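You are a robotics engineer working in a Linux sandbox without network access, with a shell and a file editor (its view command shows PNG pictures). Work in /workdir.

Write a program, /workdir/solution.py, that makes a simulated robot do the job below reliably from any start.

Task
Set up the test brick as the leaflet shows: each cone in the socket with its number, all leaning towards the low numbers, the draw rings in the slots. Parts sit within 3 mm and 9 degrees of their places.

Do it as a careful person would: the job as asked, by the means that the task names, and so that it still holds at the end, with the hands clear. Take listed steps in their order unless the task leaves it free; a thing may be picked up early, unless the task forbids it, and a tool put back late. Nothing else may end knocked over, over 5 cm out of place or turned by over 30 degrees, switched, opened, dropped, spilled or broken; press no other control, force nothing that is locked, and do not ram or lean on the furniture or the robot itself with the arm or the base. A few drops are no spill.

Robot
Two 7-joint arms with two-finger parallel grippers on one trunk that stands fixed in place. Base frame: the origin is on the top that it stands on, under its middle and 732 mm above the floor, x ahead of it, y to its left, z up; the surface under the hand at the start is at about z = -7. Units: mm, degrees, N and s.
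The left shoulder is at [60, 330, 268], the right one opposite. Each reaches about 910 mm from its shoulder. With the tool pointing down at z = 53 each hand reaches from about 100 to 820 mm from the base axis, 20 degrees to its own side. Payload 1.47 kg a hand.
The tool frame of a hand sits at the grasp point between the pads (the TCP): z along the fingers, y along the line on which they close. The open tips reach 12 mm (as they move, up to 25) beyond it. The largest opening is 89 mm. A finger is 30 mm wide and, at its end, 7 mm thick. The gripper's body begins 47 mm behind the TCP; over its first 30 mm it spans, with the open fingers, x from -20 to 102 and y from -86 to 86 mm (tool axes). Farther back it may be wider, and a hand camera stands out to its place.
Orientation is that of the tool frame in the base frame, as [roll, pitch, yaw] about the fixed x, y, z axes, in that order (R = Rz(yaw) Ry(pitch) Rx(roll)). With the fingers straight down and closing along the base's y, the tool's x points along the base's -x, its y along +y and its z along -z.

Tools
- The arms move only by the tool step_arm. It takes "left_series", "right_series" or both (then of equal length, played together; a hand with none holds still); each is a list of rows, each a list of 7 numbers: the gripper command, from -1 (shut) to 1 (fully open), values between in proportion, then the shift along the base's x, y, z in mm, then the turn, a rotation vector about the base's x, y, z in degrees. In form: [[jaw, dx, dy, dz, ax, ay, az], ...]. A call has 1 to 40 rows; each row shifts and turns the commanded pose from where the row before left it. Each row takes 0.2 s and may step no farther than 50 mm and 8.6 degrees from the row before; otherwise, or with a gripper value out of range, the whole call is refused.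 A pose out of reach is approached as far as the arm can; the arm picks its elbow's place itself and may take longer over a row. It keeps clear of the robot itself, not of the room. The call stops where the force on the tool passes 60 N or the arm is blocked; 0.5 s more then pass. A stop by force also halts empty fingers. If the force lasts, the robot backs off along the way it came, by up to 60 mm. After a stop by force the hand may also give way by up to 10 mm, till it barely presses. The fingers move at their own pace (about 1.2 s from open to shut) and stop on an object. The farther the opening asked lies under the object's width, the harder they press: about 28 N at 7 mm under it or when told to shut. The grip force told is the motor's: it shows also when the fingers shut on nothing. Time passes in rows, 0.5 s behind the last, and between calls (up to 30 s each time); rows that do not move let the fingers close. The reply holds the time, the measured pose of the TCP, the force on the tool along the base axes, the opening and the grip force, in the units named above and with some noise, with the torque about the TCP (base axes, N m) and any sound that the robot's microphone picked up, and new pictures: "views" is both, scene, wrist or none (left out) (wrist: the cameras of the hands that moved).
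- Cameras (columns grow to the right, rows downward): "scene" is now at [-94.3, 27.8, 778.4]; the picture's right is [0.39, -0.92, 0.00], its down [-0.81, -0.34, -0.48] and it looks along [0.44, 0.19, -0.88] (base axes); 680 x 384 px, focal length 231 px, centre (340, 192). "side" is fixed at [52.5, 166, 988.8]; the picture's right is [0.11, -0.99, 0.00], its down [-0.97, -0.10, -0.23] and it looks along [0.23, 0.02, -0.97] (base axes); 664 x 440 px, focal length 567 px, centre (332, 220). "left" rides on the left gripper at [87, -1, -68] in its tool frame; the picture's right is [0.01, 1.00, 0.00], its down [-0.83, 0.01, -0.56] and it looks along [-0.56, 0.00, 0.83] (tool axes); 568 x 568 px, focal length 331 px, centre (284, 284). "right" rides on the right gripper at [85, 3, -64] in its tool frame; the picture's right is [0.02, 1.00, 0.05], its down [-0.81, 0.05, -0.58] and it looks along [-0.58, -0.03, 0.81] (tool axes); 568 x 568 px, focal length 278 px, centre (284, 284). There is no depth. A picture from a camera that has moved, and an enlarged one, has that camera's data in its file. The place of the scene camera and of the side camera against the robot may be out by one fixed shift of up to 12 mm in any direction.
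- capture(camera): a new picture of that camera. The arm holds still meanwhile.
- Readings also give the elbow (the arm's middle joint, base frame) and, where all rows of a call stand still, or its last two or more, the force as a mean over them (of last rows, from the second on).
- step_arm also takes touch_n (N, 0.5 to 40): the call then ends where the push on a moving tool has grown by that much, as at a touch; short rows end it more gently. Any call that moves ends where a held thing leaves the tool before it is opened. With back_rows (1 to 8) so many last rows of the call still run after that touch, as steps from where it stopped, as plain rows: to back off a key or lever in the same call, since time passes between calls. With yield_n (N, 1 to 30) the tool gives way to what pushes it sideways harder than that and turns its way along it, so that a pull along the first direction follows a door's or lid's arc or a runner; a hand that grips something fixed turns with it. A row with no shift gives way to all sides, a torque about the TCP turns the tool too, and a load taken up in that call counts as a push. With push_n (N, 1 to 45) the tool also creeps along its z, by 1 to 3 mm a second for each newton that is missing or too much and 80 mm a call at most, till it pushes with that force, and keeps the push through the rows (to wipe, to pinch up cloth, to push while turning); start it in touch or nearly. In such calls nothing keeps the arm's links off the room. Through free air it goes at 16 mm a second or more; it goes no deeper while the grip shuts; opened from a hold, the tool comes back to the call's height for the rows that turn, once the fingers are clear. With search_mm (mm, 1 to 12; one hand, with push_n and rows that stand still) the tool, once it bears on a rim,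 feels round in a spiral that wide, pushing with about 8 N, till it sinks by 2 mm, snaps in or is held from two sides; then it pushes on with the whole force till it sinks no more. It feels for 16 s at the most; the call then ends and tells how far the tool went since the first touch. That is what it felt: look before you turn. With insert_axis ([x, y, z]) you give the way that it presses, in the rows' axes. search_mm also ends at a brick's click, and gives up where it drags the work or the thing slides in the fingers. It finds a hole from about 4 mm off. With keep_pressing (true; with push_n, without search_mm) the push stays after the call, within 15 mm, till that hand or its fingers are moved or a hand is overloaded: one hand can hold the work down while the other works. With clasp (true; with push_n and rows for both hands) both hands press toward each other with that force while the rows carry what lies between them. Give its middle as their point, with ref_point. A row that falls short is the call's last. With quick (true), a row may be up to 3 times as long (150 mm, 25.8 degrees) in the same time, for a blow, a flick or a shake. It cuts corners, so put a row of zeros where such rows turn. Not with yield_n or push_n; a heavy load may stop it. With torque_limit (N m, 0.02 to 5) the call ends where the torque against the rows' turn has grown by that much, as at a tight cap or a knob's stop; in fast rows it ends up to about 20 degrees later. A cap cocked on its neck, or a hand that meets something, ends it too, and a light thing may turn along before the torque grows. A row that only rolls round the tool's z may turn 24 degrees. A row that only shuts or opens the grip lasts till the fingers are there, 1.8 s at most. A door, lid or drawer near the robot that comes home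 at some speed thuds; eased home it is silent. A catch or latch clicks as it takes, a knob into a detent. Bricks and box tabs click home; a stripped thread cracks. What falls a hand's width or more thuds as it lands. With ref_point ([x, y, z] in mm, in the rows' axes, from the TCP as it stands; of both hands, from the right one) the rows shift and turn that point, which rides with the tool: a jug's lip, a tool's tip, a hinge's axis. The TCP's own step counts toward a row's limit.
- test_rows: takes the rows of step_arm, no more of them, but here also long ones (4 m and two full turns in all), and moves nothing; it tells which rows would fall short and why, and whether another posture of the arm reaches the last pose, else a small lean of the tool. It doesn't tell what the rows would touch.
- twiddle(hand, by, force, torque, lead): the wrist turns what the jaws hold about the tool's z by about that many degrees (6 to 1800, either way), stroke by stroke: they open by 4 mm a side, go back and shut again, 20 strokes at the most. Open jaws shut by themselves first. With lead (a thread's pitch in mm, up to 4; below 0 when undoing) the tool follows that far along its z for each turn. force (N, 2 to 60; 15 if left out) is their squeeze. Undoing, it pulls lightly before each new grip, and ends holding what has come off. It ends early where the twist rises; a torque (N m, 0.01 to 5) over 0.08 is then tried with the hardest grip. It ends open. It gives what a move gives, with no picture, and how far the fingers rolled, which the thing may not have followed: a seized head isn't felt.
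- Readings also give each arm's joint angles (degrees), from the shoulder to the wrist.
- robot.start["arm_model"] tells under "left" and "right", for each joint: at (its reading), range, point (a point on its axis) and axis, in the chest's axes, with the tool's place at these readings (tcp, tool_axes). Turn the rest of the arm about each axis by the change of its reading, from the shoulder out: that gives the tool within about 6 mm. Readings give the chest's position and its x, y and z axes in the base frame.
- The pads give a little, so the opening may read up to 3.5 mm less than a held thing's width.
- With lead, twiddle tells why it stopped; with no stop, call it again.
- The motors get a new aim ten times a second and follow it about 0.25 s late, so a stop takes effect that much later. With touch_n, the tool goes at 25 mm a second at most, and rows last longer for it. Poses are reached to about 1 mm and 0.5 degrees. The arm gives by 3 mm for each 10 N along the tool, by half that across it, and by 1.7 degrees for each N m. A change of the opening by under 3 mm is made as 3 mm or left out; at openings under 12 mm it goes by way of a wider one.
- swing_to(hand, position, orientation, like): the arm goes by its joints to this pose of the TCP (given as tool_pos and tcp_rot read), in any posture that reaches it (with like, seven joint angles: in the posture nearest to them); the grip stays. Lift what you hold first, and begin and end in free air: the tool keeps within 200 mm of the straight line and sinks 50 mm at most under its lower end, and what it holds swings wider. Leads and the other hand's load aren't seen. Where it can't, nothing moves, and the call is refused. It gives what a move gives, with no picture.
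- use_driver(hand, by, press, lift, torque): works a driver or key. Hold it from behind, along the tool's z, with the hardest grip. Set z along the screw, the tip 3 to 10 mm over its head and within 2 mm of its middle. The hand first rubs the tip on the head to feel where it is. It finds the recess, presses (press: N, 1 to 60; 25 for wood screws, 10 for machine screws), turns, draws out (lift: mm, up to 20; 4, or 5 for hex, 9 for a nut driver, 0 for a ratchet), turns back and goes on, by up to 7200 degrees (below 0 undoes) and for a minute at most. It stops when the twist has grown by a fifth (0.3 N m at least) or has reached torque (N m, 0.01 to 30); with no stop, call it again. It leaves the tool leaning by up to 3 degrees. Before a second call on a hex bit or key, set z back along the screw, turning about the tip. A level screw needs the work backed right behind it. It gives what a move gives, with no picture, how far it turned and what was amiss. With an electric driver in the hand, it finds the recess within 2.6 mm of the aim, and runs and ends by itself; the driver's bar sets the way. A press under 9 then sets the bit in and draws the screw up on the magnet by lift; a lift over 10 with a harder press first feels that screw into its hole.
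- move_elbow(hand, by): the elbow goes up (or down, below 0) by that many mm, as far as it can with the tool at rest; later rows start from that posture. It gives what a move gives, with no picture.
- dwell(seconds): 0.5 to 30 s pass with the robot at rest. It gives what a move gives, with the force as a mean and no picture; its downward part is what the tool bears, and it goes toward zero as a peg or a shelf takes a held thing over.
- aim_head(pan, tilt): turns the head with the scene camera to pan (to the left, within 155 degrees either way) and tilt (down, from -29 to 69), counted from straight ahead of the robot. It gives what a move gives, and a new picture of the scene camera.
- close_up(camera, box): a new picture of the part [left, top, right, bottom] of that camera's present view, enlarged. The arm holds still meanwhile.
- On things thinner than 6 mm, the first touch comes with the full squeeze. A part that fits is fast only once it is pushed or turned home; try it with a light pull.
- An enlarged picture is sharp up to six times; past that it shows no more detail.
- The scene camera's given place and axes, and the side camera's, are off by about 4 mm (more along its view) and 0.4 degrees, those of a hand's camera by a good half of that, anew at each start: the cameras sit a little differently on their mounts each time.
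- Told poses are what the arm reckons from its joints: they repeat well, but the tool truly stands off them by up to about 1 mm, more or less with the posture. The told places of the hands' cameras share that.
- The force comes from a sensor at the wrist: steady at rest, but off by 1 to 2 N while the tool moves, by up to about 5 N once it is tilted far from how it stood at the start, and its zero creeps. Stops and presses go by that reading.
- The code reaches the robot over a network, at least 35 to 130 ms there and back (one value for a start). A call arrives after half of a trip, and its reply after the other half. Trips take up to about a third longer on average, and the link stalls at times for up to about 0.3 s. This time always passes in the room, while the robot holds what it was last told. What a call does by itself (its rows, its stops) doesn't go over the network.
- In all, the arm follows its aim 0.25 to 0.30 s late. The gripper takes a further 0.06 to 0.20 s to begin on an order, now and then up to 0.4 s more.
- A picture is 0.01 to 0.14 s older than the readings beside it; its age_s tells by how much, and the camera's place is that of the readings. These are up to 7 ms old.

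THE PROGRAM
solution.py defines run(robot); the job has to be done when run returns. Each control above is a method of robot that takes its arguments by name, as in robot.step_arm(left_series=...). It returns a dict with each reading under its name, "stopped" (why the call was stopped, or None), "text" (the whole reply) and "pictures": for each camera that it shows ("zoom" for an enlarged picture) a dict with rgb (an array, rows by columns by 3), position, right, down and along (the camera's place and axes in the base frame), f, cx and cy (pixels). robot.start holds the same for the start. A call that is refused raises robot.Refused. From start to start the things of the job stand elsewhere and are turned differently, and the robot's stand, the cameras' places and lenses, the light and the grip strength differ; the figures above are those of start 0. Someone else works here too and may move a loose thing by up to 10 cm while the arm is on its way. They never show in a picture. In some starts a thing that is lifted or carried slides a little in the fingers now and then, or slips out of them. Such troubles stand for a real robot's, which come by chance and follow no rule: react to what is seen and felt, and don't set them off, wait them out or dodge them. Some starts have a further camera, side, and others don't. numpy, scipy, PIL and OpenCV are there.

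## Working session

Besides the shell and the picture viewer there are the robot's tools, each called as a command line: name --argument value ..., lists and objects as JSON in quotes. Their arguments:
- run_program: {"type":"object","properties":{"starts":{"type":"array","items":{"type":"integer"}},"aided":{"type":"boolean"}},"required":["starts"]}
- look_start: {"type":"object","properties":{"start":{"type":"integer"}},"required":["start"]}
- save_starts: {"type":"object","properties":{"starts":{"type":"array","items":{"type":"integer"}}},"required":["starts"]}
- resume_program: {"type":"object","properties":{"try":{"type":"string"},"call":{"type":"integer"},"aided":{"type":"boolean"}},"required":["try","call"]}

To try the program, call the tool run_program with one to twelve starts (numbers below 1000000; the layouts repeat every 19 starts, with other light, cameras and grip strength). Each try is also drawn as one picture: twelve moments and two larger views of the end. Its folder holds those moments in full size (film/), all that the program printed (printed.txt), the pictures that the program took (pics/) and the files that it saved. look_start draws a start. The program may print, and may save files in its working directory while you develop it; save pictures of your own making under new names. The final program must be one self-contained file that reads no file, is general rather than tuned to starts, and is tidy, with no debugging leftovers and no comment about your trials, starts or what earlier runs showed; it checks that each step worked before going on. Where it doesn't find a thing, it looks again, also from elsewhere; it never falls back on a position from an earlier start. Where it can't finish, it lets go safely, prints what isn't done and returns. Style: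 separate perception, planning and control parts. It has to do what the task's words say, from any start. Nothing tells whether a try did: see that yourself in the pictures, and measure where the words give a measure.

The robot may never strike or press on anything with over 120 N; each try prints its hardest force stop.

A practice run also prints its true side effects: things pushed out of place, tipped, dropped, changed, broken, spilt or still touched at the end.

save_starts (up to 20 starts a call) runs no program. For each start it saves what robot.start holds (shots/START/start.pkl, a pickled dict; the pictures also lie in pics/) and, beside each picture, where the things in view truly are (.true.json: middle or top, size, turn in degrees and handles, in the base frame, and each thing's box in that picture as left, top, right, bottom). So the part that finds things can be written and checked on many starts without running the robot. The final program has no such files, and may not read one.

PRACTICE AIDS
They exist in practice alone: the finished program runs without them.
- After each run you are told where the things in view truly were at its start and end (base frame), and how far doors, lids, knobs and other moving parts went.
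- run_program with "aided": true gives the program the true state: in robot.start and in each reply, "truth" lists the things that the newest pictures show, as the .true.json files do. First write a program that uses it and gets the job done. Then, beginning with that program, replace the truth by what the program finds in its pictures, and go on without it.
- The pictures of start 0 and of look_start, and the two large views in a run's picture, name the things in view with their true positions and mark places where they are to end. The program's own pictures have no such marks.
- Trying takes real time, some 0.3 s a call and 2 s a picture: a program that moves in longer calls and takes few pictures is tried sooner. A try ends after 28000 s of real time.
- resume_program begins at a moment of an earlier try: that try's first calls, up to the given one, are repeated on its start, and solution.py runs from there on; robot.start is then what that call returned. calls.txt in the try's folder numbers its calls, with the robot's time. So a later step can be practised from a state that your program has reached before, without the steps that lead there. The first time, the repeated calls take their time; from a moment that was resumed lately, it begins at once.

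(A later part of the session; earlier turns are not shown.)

```bash
cd /workdir && ls && wc -l src/*.py devtail.py && cat src/a_geometry.py src/b_models.py
```

```text
a.txt
b.txt
bench.pkl
build.sh
cal0.pkl
dev.py
devtail.py
e1.py
e2.py
e3.py
e4.py
e5.py
e6.py
e7.py
e8.py
ev.py
exp_lib.py
f.sh
lib.py
mont.py
odd.py
pics
replay.py
runs
shots
show.py
solution.py
src
src_v1
st.py
start0
sub.py
t1.py
t10.py
t11.py
t12.py
t13.py
t14.py
t15.py
t16.py
t17.py
t18.py
t19.py
t2.py
t20.py
t21.py
t22.py
t23.py
t24.py
t25.py
t26.py
t27.py
t28.py
t3.py
t4.py
t5.py
t6.py
t7.py
t8.py
t9.py
v
   198 src/a_geometry.py
   278 src/b_models.py
   211 src/c_vision.py
   332 src/d_finding.py
   129 src/e_world.py
   258 src/f_planning.py
   191 src/g_control.py
   454 src/h_job.py
    69 devtail.py
  2120 total
"""Sets five firing cones and three draw rings into a test brick.

Units are mm, degrees and N; poses are 4 x 4 matrices in the base frame.
The parts of this file: geometry, models, perception, planning, control, the job.
"""
import collections
import contextlib
import itertools

import cv2
import numpy as np
from scipy.optimize import linear_sum_assignment
from scipy.spatial import ConvexHull
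from scipy.spatial.transform import Rotation

# ======================================================================================
# Geometry
# ======================================================================================

X, Y, Z = np.eye(3)


def unit(v):
    v = np.asarray(v, float)
    return v / np.maximum(np.linalg.norm(v, axis=-1, keepdims=True), 1e-12)


def length(v):
    return float(np.linalg.norm(v))


def make_pose(axes, origin=(0, 0, 0)):
    pose = np.eye(4)
    pose[:3, :3] = axes
    pose[:3, 3] = origin
    return pose


def shift(v):
    return make_pose(np.eye(3), v)


def turn(rotvec):
    return make_pose(cv2.Rodrigues(np.radians(np.asarray(rotvec, float)))[0])


def scaling(factor):
    return np.diag([factor, factor, factor, 1.0])


def size_of(pose):
    return length(pose[:3, 0])


def squared(pose):
    """The pose with unit axes at exact right angles."""
    axes = Rotation.from_matrix(pose[:3, :3] / size_of(pose)).as_matrix()
    return make_pose(axes, pose[:3, 3])


def upright(origin, yaw):
    return shift(origin) @ turn(Z * yaw)


def apply(pose, points):
    return np.asarray(points, float) @ pose[:3, :3].T + pose[:3, 3]


def inverse(pose):
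    return np.linalg.inv(pose)


def heading(v):
    return float(np.degrees(np.arctan2(v[1], v[0])))


def wrap(angle):
    return (angle + 180.0) % 360.0 - 180.0


def angle_between(a, b):
    return float(np.degrees(np.arccos(np.clip(unit(a) @ unit(b), -1, 1))))


def difference(a, b):
    """The shift and the rotation vector, in base axes, that lead from pose a to pose b."""
    spin = Rotation.from_matrix(b[:3, :3] @ a[:3, :3].T).as_rotvec(degrees=True)
    return b[:3, 3] - a[:3, 3], spin


def gap(a, b):
    """Distance and angle between two poses."""
    return tuple(length(d) for d in difference(a, b))


def is_near(a, b, distance, angle):
    return bool(np.all(np.less(gap(squared(a), squared(b)), (distance, angle))))


def between(a, b, share):
    return nudged(a, np.concatenate(difference(a, b)) * share)


def nudged(pose, x, frame=None):
    """The pose shifted by x[:3] and turned by x[3:6] in a frame (base axes at its origin)."""
    frame = shift(pose[:3, 3]) if frame is None else frame
    return frame @ shift(x[:3]) @ turn(x[3:6]) @ inverse(frame) @ pose


def circle(radius, count, first=0.0):
    angles = np.radians(first + np.arange(count) * 360.0 / count)
    return radius * np.stack([np.cos(angles), np.sin(angles), 0 * angles], 1)


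def rectangle(width, depth):
    return np.array([[-1, -1, 0], [1, -1, 0], [1, 1, 0], [-1, 1, 0]]) * [width / 2, depth / 2, 0]


class Solid:
    """A convex body: its corners, its faces (normal . p <= offset) and its edges."""

    def __init__(self, corners):
        self.corners = np.asarray(corners, float)
        hull = ConvexHull(self.corners)
        planes, face_of = np.unique(np.round(hull.equations, 6) + 0.0, axis=0, return_inverse=True)
        self.normals, self.offsets = planes[:, :3], -planes[:, 3]
        self.edges = []
        for i, (simplex, neighbours) in enumerate(zip(hull.simplices, hull.neighbors)):
            for k, j in enumerate(neighbours):
                first, second = self.normals[face_of[i]], self.normals[face_of[j]]
                if i < j and first @ second < 0.99999:
                    self.edges.append((*self.corners[np.delete(simplex, k)], first, second))
        between = [np.linspace(a, b, min(int(length(b - a) / 8) + 2, 8))[1:-1]
                   for a, b, _, _ in self.edges]
        self.skeleton = np.vstack([self.corners, *between])

    @staticmethod
    def box(x, y, z):
        return Solid(list(itertools.product(x, y, z)))

    @staticmethod
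    def pillar(radius, bottom, top):
        return Solid(np.vstack([circle(radius, 12) + bottom, circle(radius, 12) + top]))

    def distance(self, points):
        """A lower bound of each point's distance; negative inside."""
        return (points @ self.normals.T - self.offsets).max(-1)

    def entry(self, eye, points, grow):
        """Where each ray from the eye enters the body (1 is at the point); inf if it misses."""
        room = self.offsets + grow - self.normals @ eye
        rate = (points - eye) @ self.normals.T
        rate[np.abs(rate) < 1e-9] = 1e-9
        crossing = room / rate
        enter = np.where(rate < 0, crossing, 0.0).max(1).clip(0)
        leave = np.where(rate > 0, crossing, np.inf).min(1)
        return np.where(enter < leave, enter, np.inf)


class Shape:
    """A body of convex solids, with points along all lines that may show in a picture.

    `rims` are further closed lines, as (corners, normal of the face they lie on); they run
    anticlockwise about that normal and bound a hole or a dark print.
    """

    def __init__(self, solids, rims=(), spacing=1.0):
        self.solids, self.rims = solids, rims
        self.corners = np.vstack([s.corners for s in solids])
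        self.middle = (self.corners.min(0) + self.corners.max(0)) / 2
        lines = [(a, b, m, n, unit(m + n)) for s in solids for a, b, m, n in s.edges]
        edge_count = len(lines)
        for corners, normal in rims:
            for a, b in zip(corners, np.roll(corners, -1, 0)):
                lines.append((a, b, normal, normal, unit(np.cross(normal, b - a))))
        rows, on_rim = [], []
        for index, (a, b, m, n, out) in enumerate(lines):
            count = max(1, round(length(b - a) / spacing))
            for t in (np.arange(count) + 0.5) / count:
                rows.append((a + t * (b - a), unit(b - a), m, n, out))
                on_rim.append(index >= edge_count)
        self.points, self.along, self.face_a, self.face_b, self.out = np.array(rows).swapaxes(0, 1)
        self.on_rim = np.array(on_rim)
        self.sharp = self.on_rim | ((self.face_a * self.face_b).sum(1) < 0.6)

    def placed(self, pose):
        return [(solid, pose) for solid in self.solids]

    def lines_seen(self, eye):
        """Indices of the points that show from the eye, and which of them are on the outline."""
        sight = eye - self.points
        a, b = (sight * self.face_a).sum(1) > 0, (sight * self.face_b).sum(1) > 0
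        index = np.flatnonzero((a != b) | (a & self.sharp))
        points = self.points[index]
        first = np.min([s.entry(eye, points, -0.05) for s in self.solids], 0)
        joined = np.sum([s.distance(points) < 0.05 for s in self.solids], 0) > 1
        shows = self.on_rim[index] | ((first > 1) & ~joined)
        return index[shows], ((a != b)[index] & np.isinf(first))[shows]


# ======================================================================================
# Models. The kit's sizes are nominal; one common scale factor is measured at each start.
# ======================================================================================

BRICK_SIZE = (228.0, 113.6, 31.7)
SOCKETS = [np.array([41.8 * k - 1.9, 25.7, 0.0]) for k in range(-2, 3)]
SLOTS = [np.array([69.6 * k, -32.9, 0.0]) for k in range(-1, 2)]
SOCKET_DEPTH, SLOT_DEPTH = 10.0, 10.0
CHAMFER = ((1.42, 0.0), (0.42, 1.55))  # The play and the depth at its upper and lower edge.

HOLDER_SIZE = (189.0, 95.5, 18.0)
HOLES = [np.array([x, y, 0.0]) for x, y in
         ((-72, 26), (0, 26), (72, 26), (-44, -26), (44, -26))]
HOLE_RADIUS, HOLE_DEPTH = 11.75, 10.0
HOLDER_FLAT = np.array([0, -20, 0.0])

CONE_HEIGHT, CONE_FOOT, CONE_LEAN = 74.2, 11.8, 8.8
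CONE_RADIUS, CONE_TIP_RADIUS = 10.38, 3.2
CONE_TAPER = 1.5 * (CONE_RADIUS - CONE_TIP_RADIUS) / (CONE_HEIGHT - CONE_FOOT)

RING_RADIUS, RING_BORE, RING_WIDTH, RING_AXLE = 21.9, 15.9, 15.1, 33.2
RING_FOOT = (29.9, 16.0, 18.0)

# How a part's tone differs from the bench's: pink, yellow, green, blue, white; brick red.
CONE_TINTS = {8: (0.45, 0.3, -0.08), 9: (0.3, 0.0, 0.65), 10: (0.2, -0.45, -0.03),
              11: (0.1, -0.33, -0.68), 12: (0.6, -0.07, -0.15)}
RING_TINT = (0.0, 0.5, 0.2)


def brick_shape():
    """Origin in the middle of the top; the numbers rise along x."""
    x, y, z = BRICK_SIZE
    body = Solid.box((-x / 2, x / 2), (-y / 2, y / 2), (-z, 0))
    rims = []
    for play, depth in CHAMFER:
        rims += [circle(CONE_RADIUS + 2 * play, 3) + p - depth * Z for p in SOCKETS]
        rims += [rectangle(*np.add(RING_FOOT[:2], 2 * play)) + p - depth * Z for p in SLOTS]
    return Shape([body], [(rim, Z) for rim in rims], 2.0)


def holder_shape():
    """Origin in the middle of the top."""
    x, y, z = HOLDER_SIZE
    body = Solid.box((-x / 2, x / 2), (-y / 2, y / 2), (-z, 0))
    return Shape([body], [(circle(HOLE_RADIUS, 24) + p, Z) for p in HOLES], 3.0)


def cone_section(height):
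    rise = np.clip((height - CONE_FOOT) / (CONE_HEIGHT - CONE_FOOT), 0, 1)
    radius = CONE_RADIUS + rise * (CONE_TIP_RADIUS - CONE_RADIUS)
    return circle(radius, 3) + [-CONE_LEAN * rise, 0, height]


def cone_shape():
    """Origin in the middle of the sole; the cone leans towards -x."""
    sole, waist, tip = (cone_section(h) for h in (0, CONE_FOOT, CONE_HEIGHT))
    return Shape([Solid(np.vstack([sole, waist])), Solid(np.vstack([waist, tip]))], spacing=0.8)


def ring_shape(bevel=1.6):
    """Origin in the middle of the sole; the ring's axis lies along y."""
    def hoop(radius, y):
        return circle(radius, 36)[:, [0, 2, 1]] + [0, y, RING_AXLE]

    half = RING_WIDTH / 2
    disc = Solid(np.vstack([hoop(RING_RADIUS - bevel, -half), hoop(RING_RADIUS, bevel - half),
                            hoop(RING_RADIUS, half - bevel), hoop(RING_RADIUS - bevel, half)]))
    x, y, z = RING_FOOT
    foot = Solid.box((-x / 2, x / 2), (-y / 2, y / 2), (0, z))
    bores = [(hoop(RING_BORE, -half), -Y), (hoop(RING_BORE, half)[::-1], Y)]
    return Shape([disc, foot], bores, 1.2)


def resting(shape, down):
    """The shape lying on z = 0, on that face of its hull which points most nearly `down`."""
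    hull = Solid(shape.corners)
    face = np.argmax(hull.normals @ down)
    normal = hull.normals[face]
    return shift(Z * hull.offsets[face]) @ turn(unit(np.cross(normal, -Z)) * angle_between(normal, -Z))


BRICK, HOLDER, CONE, RING = brick_shape(), holder_shape(), cone_shape(), ring_shape()
RESTS = {CONE: [resting(CONE, d) for d in (-Z, [-1, 0, -0.07], [5, 8.66, 1.3], [5, -8.66, 1.3])],
         RING: [resting(RING, d) for d in (-Z, Y, [1, 0, -0.22])]}
SYMMETRY = {CONE: (0,), RING: (0, 180)}
BOUNDS = {CONE: CONE.solids,
          RING: [Solid([(x, y, z + RING_AXLE) for x, z, _ in circle(RING_RADIUS + 0.5, 12)
                        for y in (-RING_WIDTH / 2, RING_WIDTH / 2)]), RING.solids[1]]}

HANDS = ("left", "right")
FULL_OPENING, RELEASE, STRAIGHT_ELBOW = 88.8, 10.0, 30.0
PAD_WIDTH, PAD_THICKNESS, PAD_LENGTH = 32.0, 7.0, 41.0
FINGER = [
    Solid.box((-PAD_WIDTH / 2, PAD_WIDTH / 2), (0, PAD_THICKNESS), (-PAD_LENGTH, 0)),
    Solid.box((-9, 9), (PAD_THICKNESS, 14.5), (-45, -8)),
    Solid([(x, y, z) for x in (-14, 14) for y, z in
           ((1, -41), (16, -41), (52, -66), (48, -84), (4, -84))]),
]
PALM = [
    Solid([(x, y, z) for y in (-53, 53) for x, z in
           ((-21, -47), (31, -47), (-38, -130), (38, -130), (-38, -165), (38, -165))]),
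    Solid.box((-59, -30), (-17, 17), (-124, -80)),
    Solid([(x, y, z) for y in (-18, 18) for x, z in
           ((76, -78), (98, -60), (113, -86), (92, -104), (36, -130), (36, -114))]),
]


def tip_reach(opening):
    """How far the fingertips stand beyond the TCP; they swing on 55 mm links."""
    return float(np.sqrt(55.0 ** 2 - (opening / 2 - 9.0) ** 2) - 30.0)


def finger_poses(opening):
    return [turn(Z * side) @ shift([0, opening / 2, tip_reach(opening)]) for side in (0, 180)]


def gripper_solids(tool, opening):
    fingers = [(solid, tool @ pose) for pose in finger_poses(opening) for solid in FINGER]
    return fingers + [(solid, tool) for solid in PALM]


def open_fingers_shape():
    """The ends of the fully open fingers, as a hand camera sees them."""
    tip, inner = 12.0, FULL_OPENING / 2

    def plate(half, sides, short, radius):
        outline = [(half - radius + x, tip - short - radius + z)
                   for x, z in circle(radius, 16)[:5, :2]] + [(half, tip - 34)]
        return Solid([(sign * x, y, z) for x, z in outline for sign in (1, -1) for y in sides])

    layers = ((14.25, (0, 2), 1.5, 2.1), (16, (2, 7), 0, 4.25), (8.5, (7, 13.5), 6.6, 8.1))
    shape = Shape([plate(half, sign * (inner + np.array(sides)), short, radius)
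                   for sign in (1, -1) for half, sides, short, radius in layers])
    shape.sharp[:] = False
    return shape


OPEN_FINGERS = open_fingers_shape()
KNUCKLES = Solid.box((-17, 17), (-90, 90), (-60, -17))

# The leaflet is a board that leans back towards +y, on a prop.
SHEET = np.array([[-205, -94, 0], [205, -94, 0], [205, 55, 259], [-205, 55, 259]], float)
LEAFLET = Shape([Solid(np.vstack([SHEET, SHEET + [0, 1.6, -1.2]]))], spacing=8.0)
LEAFLET_STAND = Solid(np.vstack([SHEET, [[-205, 100, 0], [205, 100, 0]]]))
BALL = Solid(unit([p for p in itertools.product((-1, 0, 1), repeat=3) if any(p)]))
TOP = Solid.box((-2000, 2000), (-2000, 2000), (-500, 0))
LEDGE = 20.0  # The wall is at least this far behind anything that stands on the bench.
WALL = Solid.box((-2000, 2000), (0, 900), (-500, 2000))
COLUMN = Solid.pillar(64, [0, 0, -20], [0, 0, 320])
MAST = [Solid.pillar(48, [0, 0, -20], [0, 0, 85]), Solid.pillar(21, [0, 0, 120], [-165, 0, 700]),
        Solid([(x, side * y, z) for x, y in ((-110, 26), (70, 26), (71, 25))
               for side in (1, -1) for z in (90, 121)])]


def camera_pose(picture):
    axes = np.stack([picture[k] for k in ("right", "down", "along")], 1)
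    return squared(make_pose(axes, picture["position"]))


class Arm:
    """One arm: its kinematics, its camera, and its state at the latest reading."""

    def __init__(self, name, start):
        self.name = name
        told = start["arm_model"][name]
        chest = make_pose(np.array(start["chest axes"]).T, start["chest position"])
        self.home = np.array(told["at"])
        self.low, self.high = np.array(told["range"]).T
        self.points = apply(chest, told["point"])
        self.axes = unit(np.array(told["axis"]) @ chest[:3, :3].T)
        self.home_tool = squared(chest @ make_pose(np.array(told["tool_axes"]).T, told["tcp"]))
        self.shoulder = self.points[0]
        self.cross = np.cross(np.eye(3), self.axes[:, None])
        self.read(start)
        self.camera = inverse(self.tool) @ camera_pose(start["pictures"][name])
        self.correction = None
        self.part = self.hold = self.hold_opening = None
        self.tried = []

    def read(self, reply):
        axes = Rotation.from_euler("xyz", reply[self.name + "_tcp_rot"], degrees=True).as_matrix()
        self.tool = make_pose(axes, reply[self.name + "_tool_pos"])
        self.joints = np.array(reply[self.name + "_joint angles"], float)
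        self.opening = min(reply[self.name + "_opening"], FULL_OPENING)
        self.force = np.array(reply[self.name + "_ft_force"], float)

    def forward(self, joints):
        """The tool's pose, and a point on each joint's axis with its direction."""
        angles = np.radians(joints - self.home)[:, None, None]
        moves = np.tile(np.eye(4), (7, 1, 1))
        moves[:, :3, :3] += (np.sin(angles) * self.cross
                             + (1 - np.cos(angles)) * self.cross @ self.cross)
        moves[:, :3, 3] = self.points - np.einsum("nij,nj->ni", moves[:, :3, :3], self.points)
        for k in range(1, 7):
            moves[k] = moves[k - 1] @ moves[k]
        points = np.einsum("nij,nj->ni", moves[:, :3, :3], self.points) + moves[:, :3, 3]
        return moves[6] @ self.home_tool, points, np.einsum("nij,nj->ni", moves[:, :3, :3], self.axes)

    def stance(self, pose):
        """A tool pose as bearing, reach, height, two tilts and a twist, seen from the shoulder."""
        offset = pose[:3, 3] - self.shoulder
        local = turn(-Z * heading(offset)) @ pose
        tilt = unit(np.cross(-Z, local[:3, 2])) * angle_between(-Z, local[:3, 2])
        twist = heading((turn(-tilt) @ local)[:3, 0])
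        return np.array([heading(offset), length(offset[:2]), pose[2, 3], *tilt[:2], twist])

    def present_stance(self):
        """The stance of the tool now, with the twist wound the way that the last joint is."""
        stance, wound = self.stance(self.tool), -self.joints[6] * self.axes[0, 2]
        stance[5] = wound + wrap(stance[5] - wound)
        return stance

    def pose(self, stance):
        bearing, reach, height, roll, pitch, twist = stance
        return (upright(self.shoulder * [1, 1, 0], bearing) @ shift([reach, 0, height])
                @ turn([roll, pitch, 0]) @ turn(Z * twist) @ turn(X * 180))

    def track(self, joints, goal, swivel=1.0):
        """The joint angles after the least motion that brings the tool to the goal, or None.

        A small `swivel` keeps the elbow from swinging sideways unless it has to.
        """
        for _ in range(16):
            tool, points, axes = self.forward(joints)
            spin = cv2.Rodrigues(goal[:3, :3] @ tool[:3, :3].T)[0][:, 0]
            miss = np.concatenate([(goal[:3, 3] - tool[:3, 3]) / 300, spin])
            if length(miss) < 0.004:
                return joints
            slopes = np.vstack([np.cross(axes, tool[:3, 3] - points).T / 300, axes.T])
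            ease = np.array([1, 1, swivel, 1, 1, 1, 1])
            for _ in range(3):
                damped = (slopes * ease) @ slopes.T + 3e-4 * np.eye(6)
                step = np.degrees(ease * (slopes.T @ np.linalg.solve(damped, miss)))
                blocked = (joints >= self.high) & (step > 0) | (joints <= self.low) & (step < 0)
                if not blocked.any():
                    break
                ease = ease * ~blocked
            joints = np.clip(joints + step / max(1, np.abs(step).max() / 25), self.low, self.high)
        return None

    def posture(self, goal):
        """Joint angles that bring the tool to the goal with the elbow as high as may be, or None."""
        bearing, *_, twist = self.stance(goal) * self.axes[0, 2]
        upright_elbow = self.track(np.array([bearing, 0, 0, 100, 0, 80, -twist]), goal, 0.0)
        if upright_elbow is not None or length(apply(goal, -250 * Z) - self.shoulder) > 740:
            return upright_elbow
        return self.track(np.array([bearing + 20, -30, -20, 150, -10, 60, -0.9 * twist]), goal)

    def spheres(self, joints):
        """Centres and radii of spheres that cover the arm, from the shoulder to the wrist."""
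        tool, points, axes = self.forward(joints)
        shoulder, upper, elbow, wrist = points[1:5]
        crook = wrist + axes[4] * ((elbow - wrist) @ axes[4])
        chain = [shoulder, elbow, crook, wrist, apply(tool, [0, 0, -265]), apply(tool, [0, 0, -165])]
        links = list(zip(chain, chain[1:], (6, 2, 8, 2, 3), (54, 52, 48, 44, 41)))
        out = axes * np.sign(self.shoulder[1])
        links += [(shoulder, shoulder - 75 * out[1], 1, 56),
                  (shoulder - 75 * out[1], (shoulder + upper) / 2 - 30 * out[1], 2, 54),
                  (elbow, elbow + 80 * out[3], 1, 54),
                  (elbow + 80 * out[3], 0.6 * crook + 0.4 * wrist + 70 * out[3], 3, 50),
                  (0.4 * crook + 0.6 * wrist, wrist + 70 * out[5], 2, 42)]
        rows = np.array([(*(a + (b - a) * (k + 1) / count), radius)
                         for a, b, count, radius in links for k in range(count)])
        return rows[:, :3], rows[:, 3]

    def load(self):
        """The solids of the part in the hand, in tool axes."""
        return [] if self.part is None else self.part.solids(self.hold)

    def column(self):
        return COLUMN, shift(self.shoulder * [1, 1, 0])

    def solids(self):
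        """The arm as it stands, without the hand."""
        balls = zip(*self.spheres(self.joints))
        return [self.column()] + [(BALL, shift(c) @ scaling(1.1 * r)) for c, r in balls]
```

```bash
cd /workdir && cat src/e_world.py src/f_planning.py
```

```text
# ======================================================================================
# What is known about the bench
# ======================================================================================

class Part:
    """A cone or a ring. `pose` is None while it is not known to rest anywhere."""

    def __init__(self, name, shape, seats, tint):
        self.name, self.shape, self.seats, self.tint = name, shape, seats, np.float32(tint)
        self.pose = self.carrier = self.last_seen = None

    def middle(self):
        return apply(self.pose, self.shape.middle)

    def solids(self, pose):
        return [(solid, pose) for solid in BOUNDS[self.shape]]


class World:
    def __init__(self, leaflet, bench, arms):
        self.leaflet, self.bench, self.arms = leaflet, bench, arms
        depths = [apply(inverse(bench) @ leaflet, LEAFLET_STAND.corners)[:, 1] + LEDGE]
        for centres, radii in (arm.spheres(arm.joints) for arm in arms):
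            depths.append(apply(inverse(bench), centres)[:, 1] + radii)
        self.wall = bench @ shift(Y * np.concatenate(depths).max())
        self.table, self.scale = TABLE_GUESS, 1.0
        self.blocks = {}
        self.cones = [Part(f"cone {number}", CONE, [socket - SOCKET_DEPTH * Z], tint)
                      for socket, (number, tint) in zip(SOCKETS, CONE_TINTS.items())]
        self.rings = [Part(f"ring {k + 1}", RING, SLOTS - SLOT_DEPTH * Z, RING_TINT)
                      for k in range(len(SLOTS))]
        self.parts = self.cones + self.rings

    def area(self):
        """A frame in the middle of the bench's top, in front of the leaflet."""
        return self.bench @ shift([0, -250, self.table - self.bench[2, 3]])

    def spots(self):
        """Places where there is work to do."""
        spots = [part.middle() for part in self.parts if part.pose is not None]
        for pose in self.blocks.values():
            spots += list(apply(pose, [-80 * X, 80 * X]))
        return spots + [self.area()[:3, 3]]

    def gauge(self, brick):
        """Takes the bench's height and the kit's size from the brick's measured pose."""
        scale = size_of(brick)
        table = brick[2, 3] - scale * BRICK_SIZE[2]
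        rise, growth = shift(Z * (table - self.table)), scaling(scale / self.scale)
        for part in self.parts:
            if part.pose is not None:
                part.pose = rise @ part.pose @ growth
        holder = self.blocks[HOLDER] @ growth
        holder[2, 3] = table + scale * HOLDER_SIZE[2]
        self.table, self.scale, self.blocks = table, scale, {BRICK: brick, HOLDER: holder}

    def beyond(self, shape, point):
        """How far a point lies outside a block's outline, seen from above."""
        return (np.abs(apply(inverse(self.blocks[shape]), point)) - shape.corners.max(0))[:2].max()

    def block_under(self, point):
        return next((shape for shape in self.blocks if self.beyond(shape, point) < 0), None)

    def place(self, part, pose):
        """Notes where a part rests, and in which block; the pose is None if it is unknown."""
        part.pose, part.carrier = pose, None
        if pose is not None:
            part.carrier, part.last_seen = self.block_under(part.middle()), part.middle()

    def is_taken(self, part, pose):
        """Whether another part is known to be at about this pose."""
        return any(length(other.middle() - apply(pose, part.shape.middle)) < 22
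                   for other in self.parts if other is not part and other.pose is not None)

    def move_block(self, shape, pose):
        """Notes a block's new pose; what stands in it goes along."""
        motion = pose @ inverse(self.blocks.get(shape, pose))
        self.blocks[shape] = pose
        for part in self.parts:
            if part.carrier is shape:
                self.place(part, motion @ part.pose)

    def free_poses(self, part, block, seats, yaws):
        poses = [self.blocks[block] @ upright(seat, yaw) for seat in seats for yaw in yaws]
        return [pose for pose in poses if not self.is_taken(part, pose)]

    def goals(self, part):
        """The poses in which a part sits right; a ring may take any free slot, either way round."""
        return self.free_poses(part, BRICK, part.seats, SYMMETRY[part.shape])

    def stages(self, part):
        """Poses in or on the holder in which a part can be left, to be taken afresh."""
        seats = HOLES - HOLE_DEPTH * Z if part.shape is CONE else [HOLDER_FLAT]
        return self.free_poses(part, HOLDER, seats, range(0, 360, 30))

    def is_set(self, part):
        """Whether a part sits in its place, well within what the task allows."""
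        return part.pose is not None and any(
            length(apply(goal, part.shape.middle) - part.middle()) < 2.3
            and gap(squared(goal), squared(part.pose))[1] < 7.5 for goal in self.goals(part))

    def rests(self, shape, point):
        """The ways in which a part may lie near a point: on the bench, on a block or in its holes."""
        ways, on_bench = [], True
        for block, pose in self.blocks.items():
            if self.beyond(block, point) < 35:
                ways += [(pose[2, 3], rest) for rest in RESTS[shape]]
                ways.append((pose[2, 3] - SOCKET_DEPTH * self.scale, np.eye(4)))
                on_bench &= self.beyond(block, point) > -35
        ways += [(self.table, rest) for rest in RESTS[shape] if on_bench]
        return [shift(Z * level) @ scaling(self.scale) @ rest for level, rest in ways]

    def solids(self, *without):
        """The loose things, as (solid, pose) pairs."""
        pairs = [(LEAFLET_STAND, self.leaflet)]
        for shape, pose in self.blocks.items():
            if shape not in without:
                pairs += shape.placed(pose)
        for part in self.parts:
            if part.pose is not None and part not in without:
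                pairs += part.solids(part.pose)
        return pairs

    def screens(self, *without):
        """What may hide a thing from a camera: the loose things and those in the hands."""
        return self.solids(*without) + [(solid, arm.tool @ pose) for arm in self.arms
                                        if arm.part not in without for solid, pose in arm.load()]


# ======================================================================================
# Planning
# ======================================================================================

CRUISE = 150.0
PITCHES = (0, 12, -12, 25, -25, 36, -36, 46, -46, 56, -56, 68, -68)
Pinch = collections.namedtuple("Pinch", "point closing width depth cost")
Grip = collections.namedtuple("Grip", "tool width cost")
Route = collections.namedtuple("Route", "path joints")
Transfer = collections.namedtuple("Transfer", "cost arm grip opening goal")


class Bodies:
    """Some (solid, pose) pairs, prepared for measuring distances to each of them."""

    def __init__(self, pairs):
        points = [apply(pose, solid.skeleton) for solid, pose in pairs]
        normals = [unit(solid.normals @ pose[:3, :3].T) for solid, pose in pairs]
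        self.offsets = np.concatenate([(p @ n.T).max(0) for p, n in zip(points, normals)])
        self.points, self.normals = np.vstack(points), np.vstack(normals)
        self.first_point, self.first_face = (np.cumsum([0] + [len(a) for a in arrays[:-1]])
                                             for arrays in (points, normals))

    def distances(self, points):
        """A table of bodies by points."""
        heights = self.normals @ points.T - self.offsets[:, None]
        return np.array([rows.max(0) for rows in np.split(heights, self.first_face[1:])])

    def gaps(self, other, pose):
        """Each body's distance from the other bodies at that pose."""
        there = self.distances(apply(pose, other.points)).min(1)
        back = other.distances(apply(inverse(pose), self.points)).min(0)
        return np.minimum(there, np.minimum.reduceat(back, self.first_point))


def hand_bodies(opening, load=()):
    return Bodies(gripper_solids(np.eye(4), opening) + list(load))


def pad_frame(point, closing):
    """A frame at the point with y along the closing axis, and z as nearly down as may be."""
    level = unit(np.cross(Z, closing))
    return make_pose(np.stack([level, closing, np.cross(level, closing)], 1), point)


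def pinches(shape, pose):
    """Where a part can be pinched: a cone between a face and the edge opposite; a ring across."""
    if shape is CONE:
        low, high = (apply(pose, cone_section(height)) for height in (34, 44))
        for edge, a, b in ((0, 1, 2), (1, 2, 0), (2, 0, 1)):
            closing = unit(np.cross(high[a] - low[a], low[b] - low[a]))
            across = (low[a] - low[edge]) @ closing
            yield Pinch(low[edge] + closing * across / 2, closing, abs(across), 0, 0)
    else:
        axle, size = apply(pose, Z * RING_AXLE), size_of(pose)
        yield Pinch(axle, unit(pose[:3, 1]), RING_WIDTH * size, 8, 0)
        for roll, cost in ((0, 3), (20, 6), (-20, 6)):
            yield Pinch(axle, unit((pose @ turn(Y * roll))[:3, 0]), 2 * RING_RADIUS * size, 9, cost)


def grips_for(shape, pose):
    """Grips from above; where a part lies too low for more, the pads take it with their corners."""
    floor = apply(pose, shape.corners)[:, 2].min() + 2.2
    for pinch, sign, pitch in itertools.product(pinches(shape, pose), (1, -1), PITCHES):
        if abs(pinch.closing[2]) > 0.65:
            continue
        tips = pad_frame(pinch.point, sign * pinch.closing) @ turn(Y * pitch) @ shift(Z * pinch.depth)
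        corners = apply(tips, rectangle(PAD_WIDTH, pinch.width + RELEASE + 2 * PAD_THICKNESS))
        if corners[:, 2].min() < floor:
            corner = apply(tips, -np.sign(pitch) * X * PAD_WIDTH / 2)
            tips = shift([*(pinch.point - corner)[:2], floor - corners[:, 2].min()]) @ tips
        yield Grip(tips @ shift(-Z * tip_reach(pinch.width)), pinch.width,
                   pinch.cost + (pitch / 22) ** 2 + 0.3 * (pitch < 0))


def is_resting(shape, pose):
    """Whether a part stands or lies flat on one of its faces."""
    return any(angle_between((pose @ turn(Z * yaw))[2, :3], rest[2, :3]) < 0.1
               for rest in RESTS[shape] for yaw in SYMMETRY[shape])


def hover(tool, shape, pose):
    """The tool drawn back and up, in the plane of its pads, till they are just above a part."""
    tips = apply(tool, [[x, 0, tip_reach(20)] for x in (-PAD_WIDTH / 2, PAD_WIDTH / 2)])
    rise = apply(pose, shape.corners)[:, 2].max() + 12 - tips[:, 2].min()
    way_out = Z - tool[2, 1] * tool[:3, 1] - tool[:3, 2]
    return shift(way_out * rise / way_out[2]) @ tool


class Planner:
    """Plans for one arm, among the things as they are known now; `alone` leaves out the other."""

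    def __init__(self, world, arm, other, without=(), alone=False):
        self.world, self.arm, self.other_shoulder, self.alone = world, arm, other.shoulder, alone
        loose = world.solids(*without)
        own = [arm.column(), other.column()] + [(solid, np.eye(4)) for solid in MAST]
        self.screens = own + [(WALL, world.wall), loose[0]]
        self.things = Bodies(self.screens + [(TOP, world.area())] + loose[1:])
        self.doubts = np.array([3] * len(own) + [15, 20] + [0] * len(loose))
        centres, radii = other.spheres(other.joints)
        self.other = (np.vstack([centres, apply(other.tool, [[0, 0, -40], [30, 0, -100]])]),
                      np.append(radii, [85, 90]))

    def room(self, hand, tool, joints):
        """The room to spare from each obstacle."""
        centres, radii = self.arm.spheres(joints)
        arm_gaps = (self.things.distances(centres) - radii).min(1) - 8
        arm_gaps[0] = np.inf
        gaps = np.minimum(self.things.gaps(hand, tool), arm_gaps) - self.doubts
        if self.alone:
            return gaps
        others, other_radii = self.other
        apart = np.minimum((np.linalg.norm(others[:, None] - centres, axis=2) - radii).min(1),
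                           hand.distances(apply(inverse(tool), others)).min(0))
        return np.append(gaps, (apart - other_radii).min() - 25)

    def strain(self, hand, tools, least=2.0):
        """A cost for passing through these poses; infinite if one is out of reach or too tight."""
        joints, cost = self.arm.posture(tools[0]), 0.0
        for tool in tools:
            joints = None if joints is None else self.arm.track(joints, tool)
            if joints is None or joints[3] < STRAIGHT_ELBOW or joints[1] < -85:
                return np.inf
            room = self.room(hand, tool, joints)
            if np.any(room < least):
                return np.inf
            spare = np.minimum(joints - self.arm.low, self.arm.high - joints).min()
            awkward = (10 / (spare + 5) + (12 / max(abs(joints[5]), 5)) ** 2 + (joints[2] / 50) ** 2
                       + (joints[4] / 100) ** 2 + (STRAIGHT_ELBOW / joints[3]) ** 4)
            cost = max(cost, 8 / (max(room.min(), 0) + 1) + awkward)
        return cost

    def raised(self, hand, tool, level=CRUISE):
        """The tool lifted till the hand and its load are above all that stands in the kit."""
        lowest = apply(tool, hand.points)[:, 2].min()
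        return shift(Z * max(0.0, self.world.table + level - lowest)) @ tool

    def leg(self, start, end):
        """Poses between two stances, a row apart."""
        change = np.abs(end - start)
        sweep = np.radians(change[0]) * max(start[1], end[1])
        spin = abs(end[0] + end[5] - start[0] - start[5]) + length(change[3:5])
        count = int(max(length([sweep, *change[1:3]]) / 40, spin / 7.5)) + 1
        return [self.arm.pose(stance) for stance in np.linspace(start, end, count + 1)]

    def rehearse(self, hand, joints, path, needed):
        """The joint angles at the end of a path; None if it lacks the needed room or reach."""
        for tool in path:
            joints = self.arm.track(joints, tool)
            if joints is None or np.any(self.room(hand, tool, joints) < needed):
                return None
        return joints

    def routes(self, hand, goal, tries):
        """Paths that go up, across and down again without touching anything."""
        start, joints = self.arm.tool, self.arm.joints
        ends = [self.room(hand, start, joints)]
        if (arrival := self.arm.posture(goal)) is not None:
            ends.append(self.room(hand, goal, arrival))
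        needed = np.min(ends, 0)
        needed = np.minimum(np.minimum(needed / 2, needed - 1), 12)
        first, last = self.arm.present_stance(), self.arm.stance(goal)
        up, over = first.copy(), last.copy()
        up[2], over[2] = (self.raised(hand, tool)[2, 3] for tool in (start, goal))
        detours = itertools.product((0, 60, 130, 220), (0, -70, 70, -160), (0, -70, 70, -160))
        for rise, *bulges in sorted(detours, key=lambda d: np.abs(d).sum())[:tries]:
            middle = [stance + [0, bulge, 0, 0, 0, 0] for stance, bulge in zip((up, over), bulges)]
            for stance in middle:
                stance[2] = max(stance[2] + rise / 3, min(up[2], over[2]) + rise)
            stances = [first, *middle, last]
            path = [pose for a, b in zip(stances, stances[1:]) if length(b - a) > 0.5
                    for pose in self.leg(a, b)][1:-1] + [goal]
            if (end := self.rehearse(hand, joints, path, needed)) is not None:
                yield Route(path, end)

    def effort(self, tool):
        change = self.arm.stance(tool) - self.arm.present_stance()
        return length(change / [60, 400, 400, 90, 90, 180])

    def sees(self, tool, target, margin=8):
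        sight = np.linspace(apply(tool, self.arm.camera[:3, 3]), target, 30)[:-3]
        return self.things.distances(sight)[:len(self.screens)].min() > margin

    def viewpoints(self, hand, target, distance, unlike=()):
        """Tool poses from which the hand camera sees a point, from another side than `unlike`."""
        options, ahead = [], 27.0
        slants = {30: 0, 18: 1.0, 42: 1.5, -22: 2.0, -34: 2.5}
        for side, slant, far in itertools.product(range(0, 360, 20), slants, (1, 1.3, 1.7)):
            aim = self.arm.camera[:3, 3] + apply(turn(-Y * ahead), Z * distance * far)
            tool = upright(target, side) @ turn(Y * (slant - ahead)) @ turn(X * 180) @ shift(-aim)
            eye = apply(tool, self.arm.camera[:3, 3])
            alike = sum(max(0, 50 - angle_between(eye - target, e - target)) for e in unlike)
            twist = abs(self.arm.stance(tool)[5])
            cost = slants[slant] + 5 * (far - 1) + alike / 6 + self.effort(tool) + (twist / 140) ** 4
            options.append((cost, tool))
        for _, tool in sorted(options, key=lambda option: option[0]):
            if (self.sees(tool, target, margin=15) and gap(tool, self.raised(hand, tool))[0] == 0
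                    and self.strain(hand, [tool], least=12) < 4):
                yield tool

    def parking_places(self, hand):
        """Poses that keep the arm away from where the other one may work, the best first."""
        busy = np.vstack([np.linspace(spot + 380 * Z, end, 5) for spot in self.world.spots()
                          for end in (spot + 100 * Z, self.other_shoulder + 250 * Z)])
        twist = self.arm.present_stance()[5].clip(-150, 150)
        options = []
        stretches = [*itertools.product((300, 400, 500), (330, 450), (0,)), (600, 520, -45), (700, 450, -45)]
        for bearing, (reach, height, pitch), twist in itertools.product(
                range(-150, 151, 5), stretches, (0, twist)):
            tool = self.arm.pose([bearing, reach, height, 0, pitch, twist])
            palm, wrist = apply(tool, [-60 * Z, -250 * Z])
            limb = np.array([palm, wrist, (wrist + self.arm.shoulder + 290 * Z) / 2])
            away = np.linalg.norm(busy[:, None] - limb, axis=2).min(0).clip(0, 330)
            options.append((self.effort(tool) - (away.min() + away.mean()) / 60, tool))
        least = np.minimum(5, self.room(hand, self.arm.tool, self.arm.joints) + 8)
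        for _, tool in sorted(options, key=lambda option: option[0]):
            if self.strain(hand, [tool], least) < np.inf:
                yield tool

    def visit_cost(self, part, pose, tool, width, opening, least=2.0):
        """The cost of the open hand's way to a part at this pose, and of lifting it from there."""
        empty = hand_bodies(opening)
        full = hand_bodies(width, part.solids(inverse(tool) @ pose))
        above, lifted = hover(tool, part.shape, pose), self.raised(full, tool)
        cost = self.strain(empty, [tool, between(tool, above, 0.5), above, self.raised(empty, above)], least)
        if cost == np.inf:
            return cost
        blind = not all(self.sees(place, pose[:3, 3]) for place in (tool, above))
        lift = [shift(Z * 25) @ tool, shift(Z * 55) @ tool, lifted]
        repeats = sum(is_near(tool, earlier, 15, 8) for earlier in self.arm.tried)
        return cost + 8 * blind + 3 * repeats + 0.3 * self.strain(full, lift, least)

    def delivery(self, goals):
        """The goal to which the part in the hand is best brought as it is held, or None."""
        arm = self.arm
        costs = [self.visit_cost(arm.part, goal, goal @ inverse(arm.hold), arm.opening,
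                                 arm.opening + RELEASE, least=0.0) for goal in goals]
        return goals[np.argmin(costs)] if min(costs, default=np.inf) < np.inf else None

    def transfers(self, part, grips, goals):
        """The ways to take a part from where it rests to one of the goals."""
        found = []
        for grip in sorted(grips, key=lambda grip: grip.cost):
            if len(found) > 5 and grip.cost > min(transfer.cost for transfer in found):
                break
            taking, opening = min(
                (extra + self.visit_cost(part, part.pose, grip.tool, grip.width, opening), opening)
                for extra, opening in ((0, grip.width + 20), (0.7, grip.width + 10)))
            for goal in goals if taking < np.inf else ():
                tool = goal @ inverse(part.pose) @ grip.tool
                setting = self.visit_cost(part, goal, tool, grip.width, grip.width + RELEASE)
                swing = abs(self.arm.stance(tool)[5] - self.arm.stance(grip.tool)[5])
                cost = grip.cost + taking + setting + swing / 300 + 0.3 * self.effort(grip.tool)
                if cost < np.inf:
                    found.append(Transfer(cost, self.arm, grip, opening, goal))
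        return sorted(found, key=lambda transfer: transfer.cost)
```

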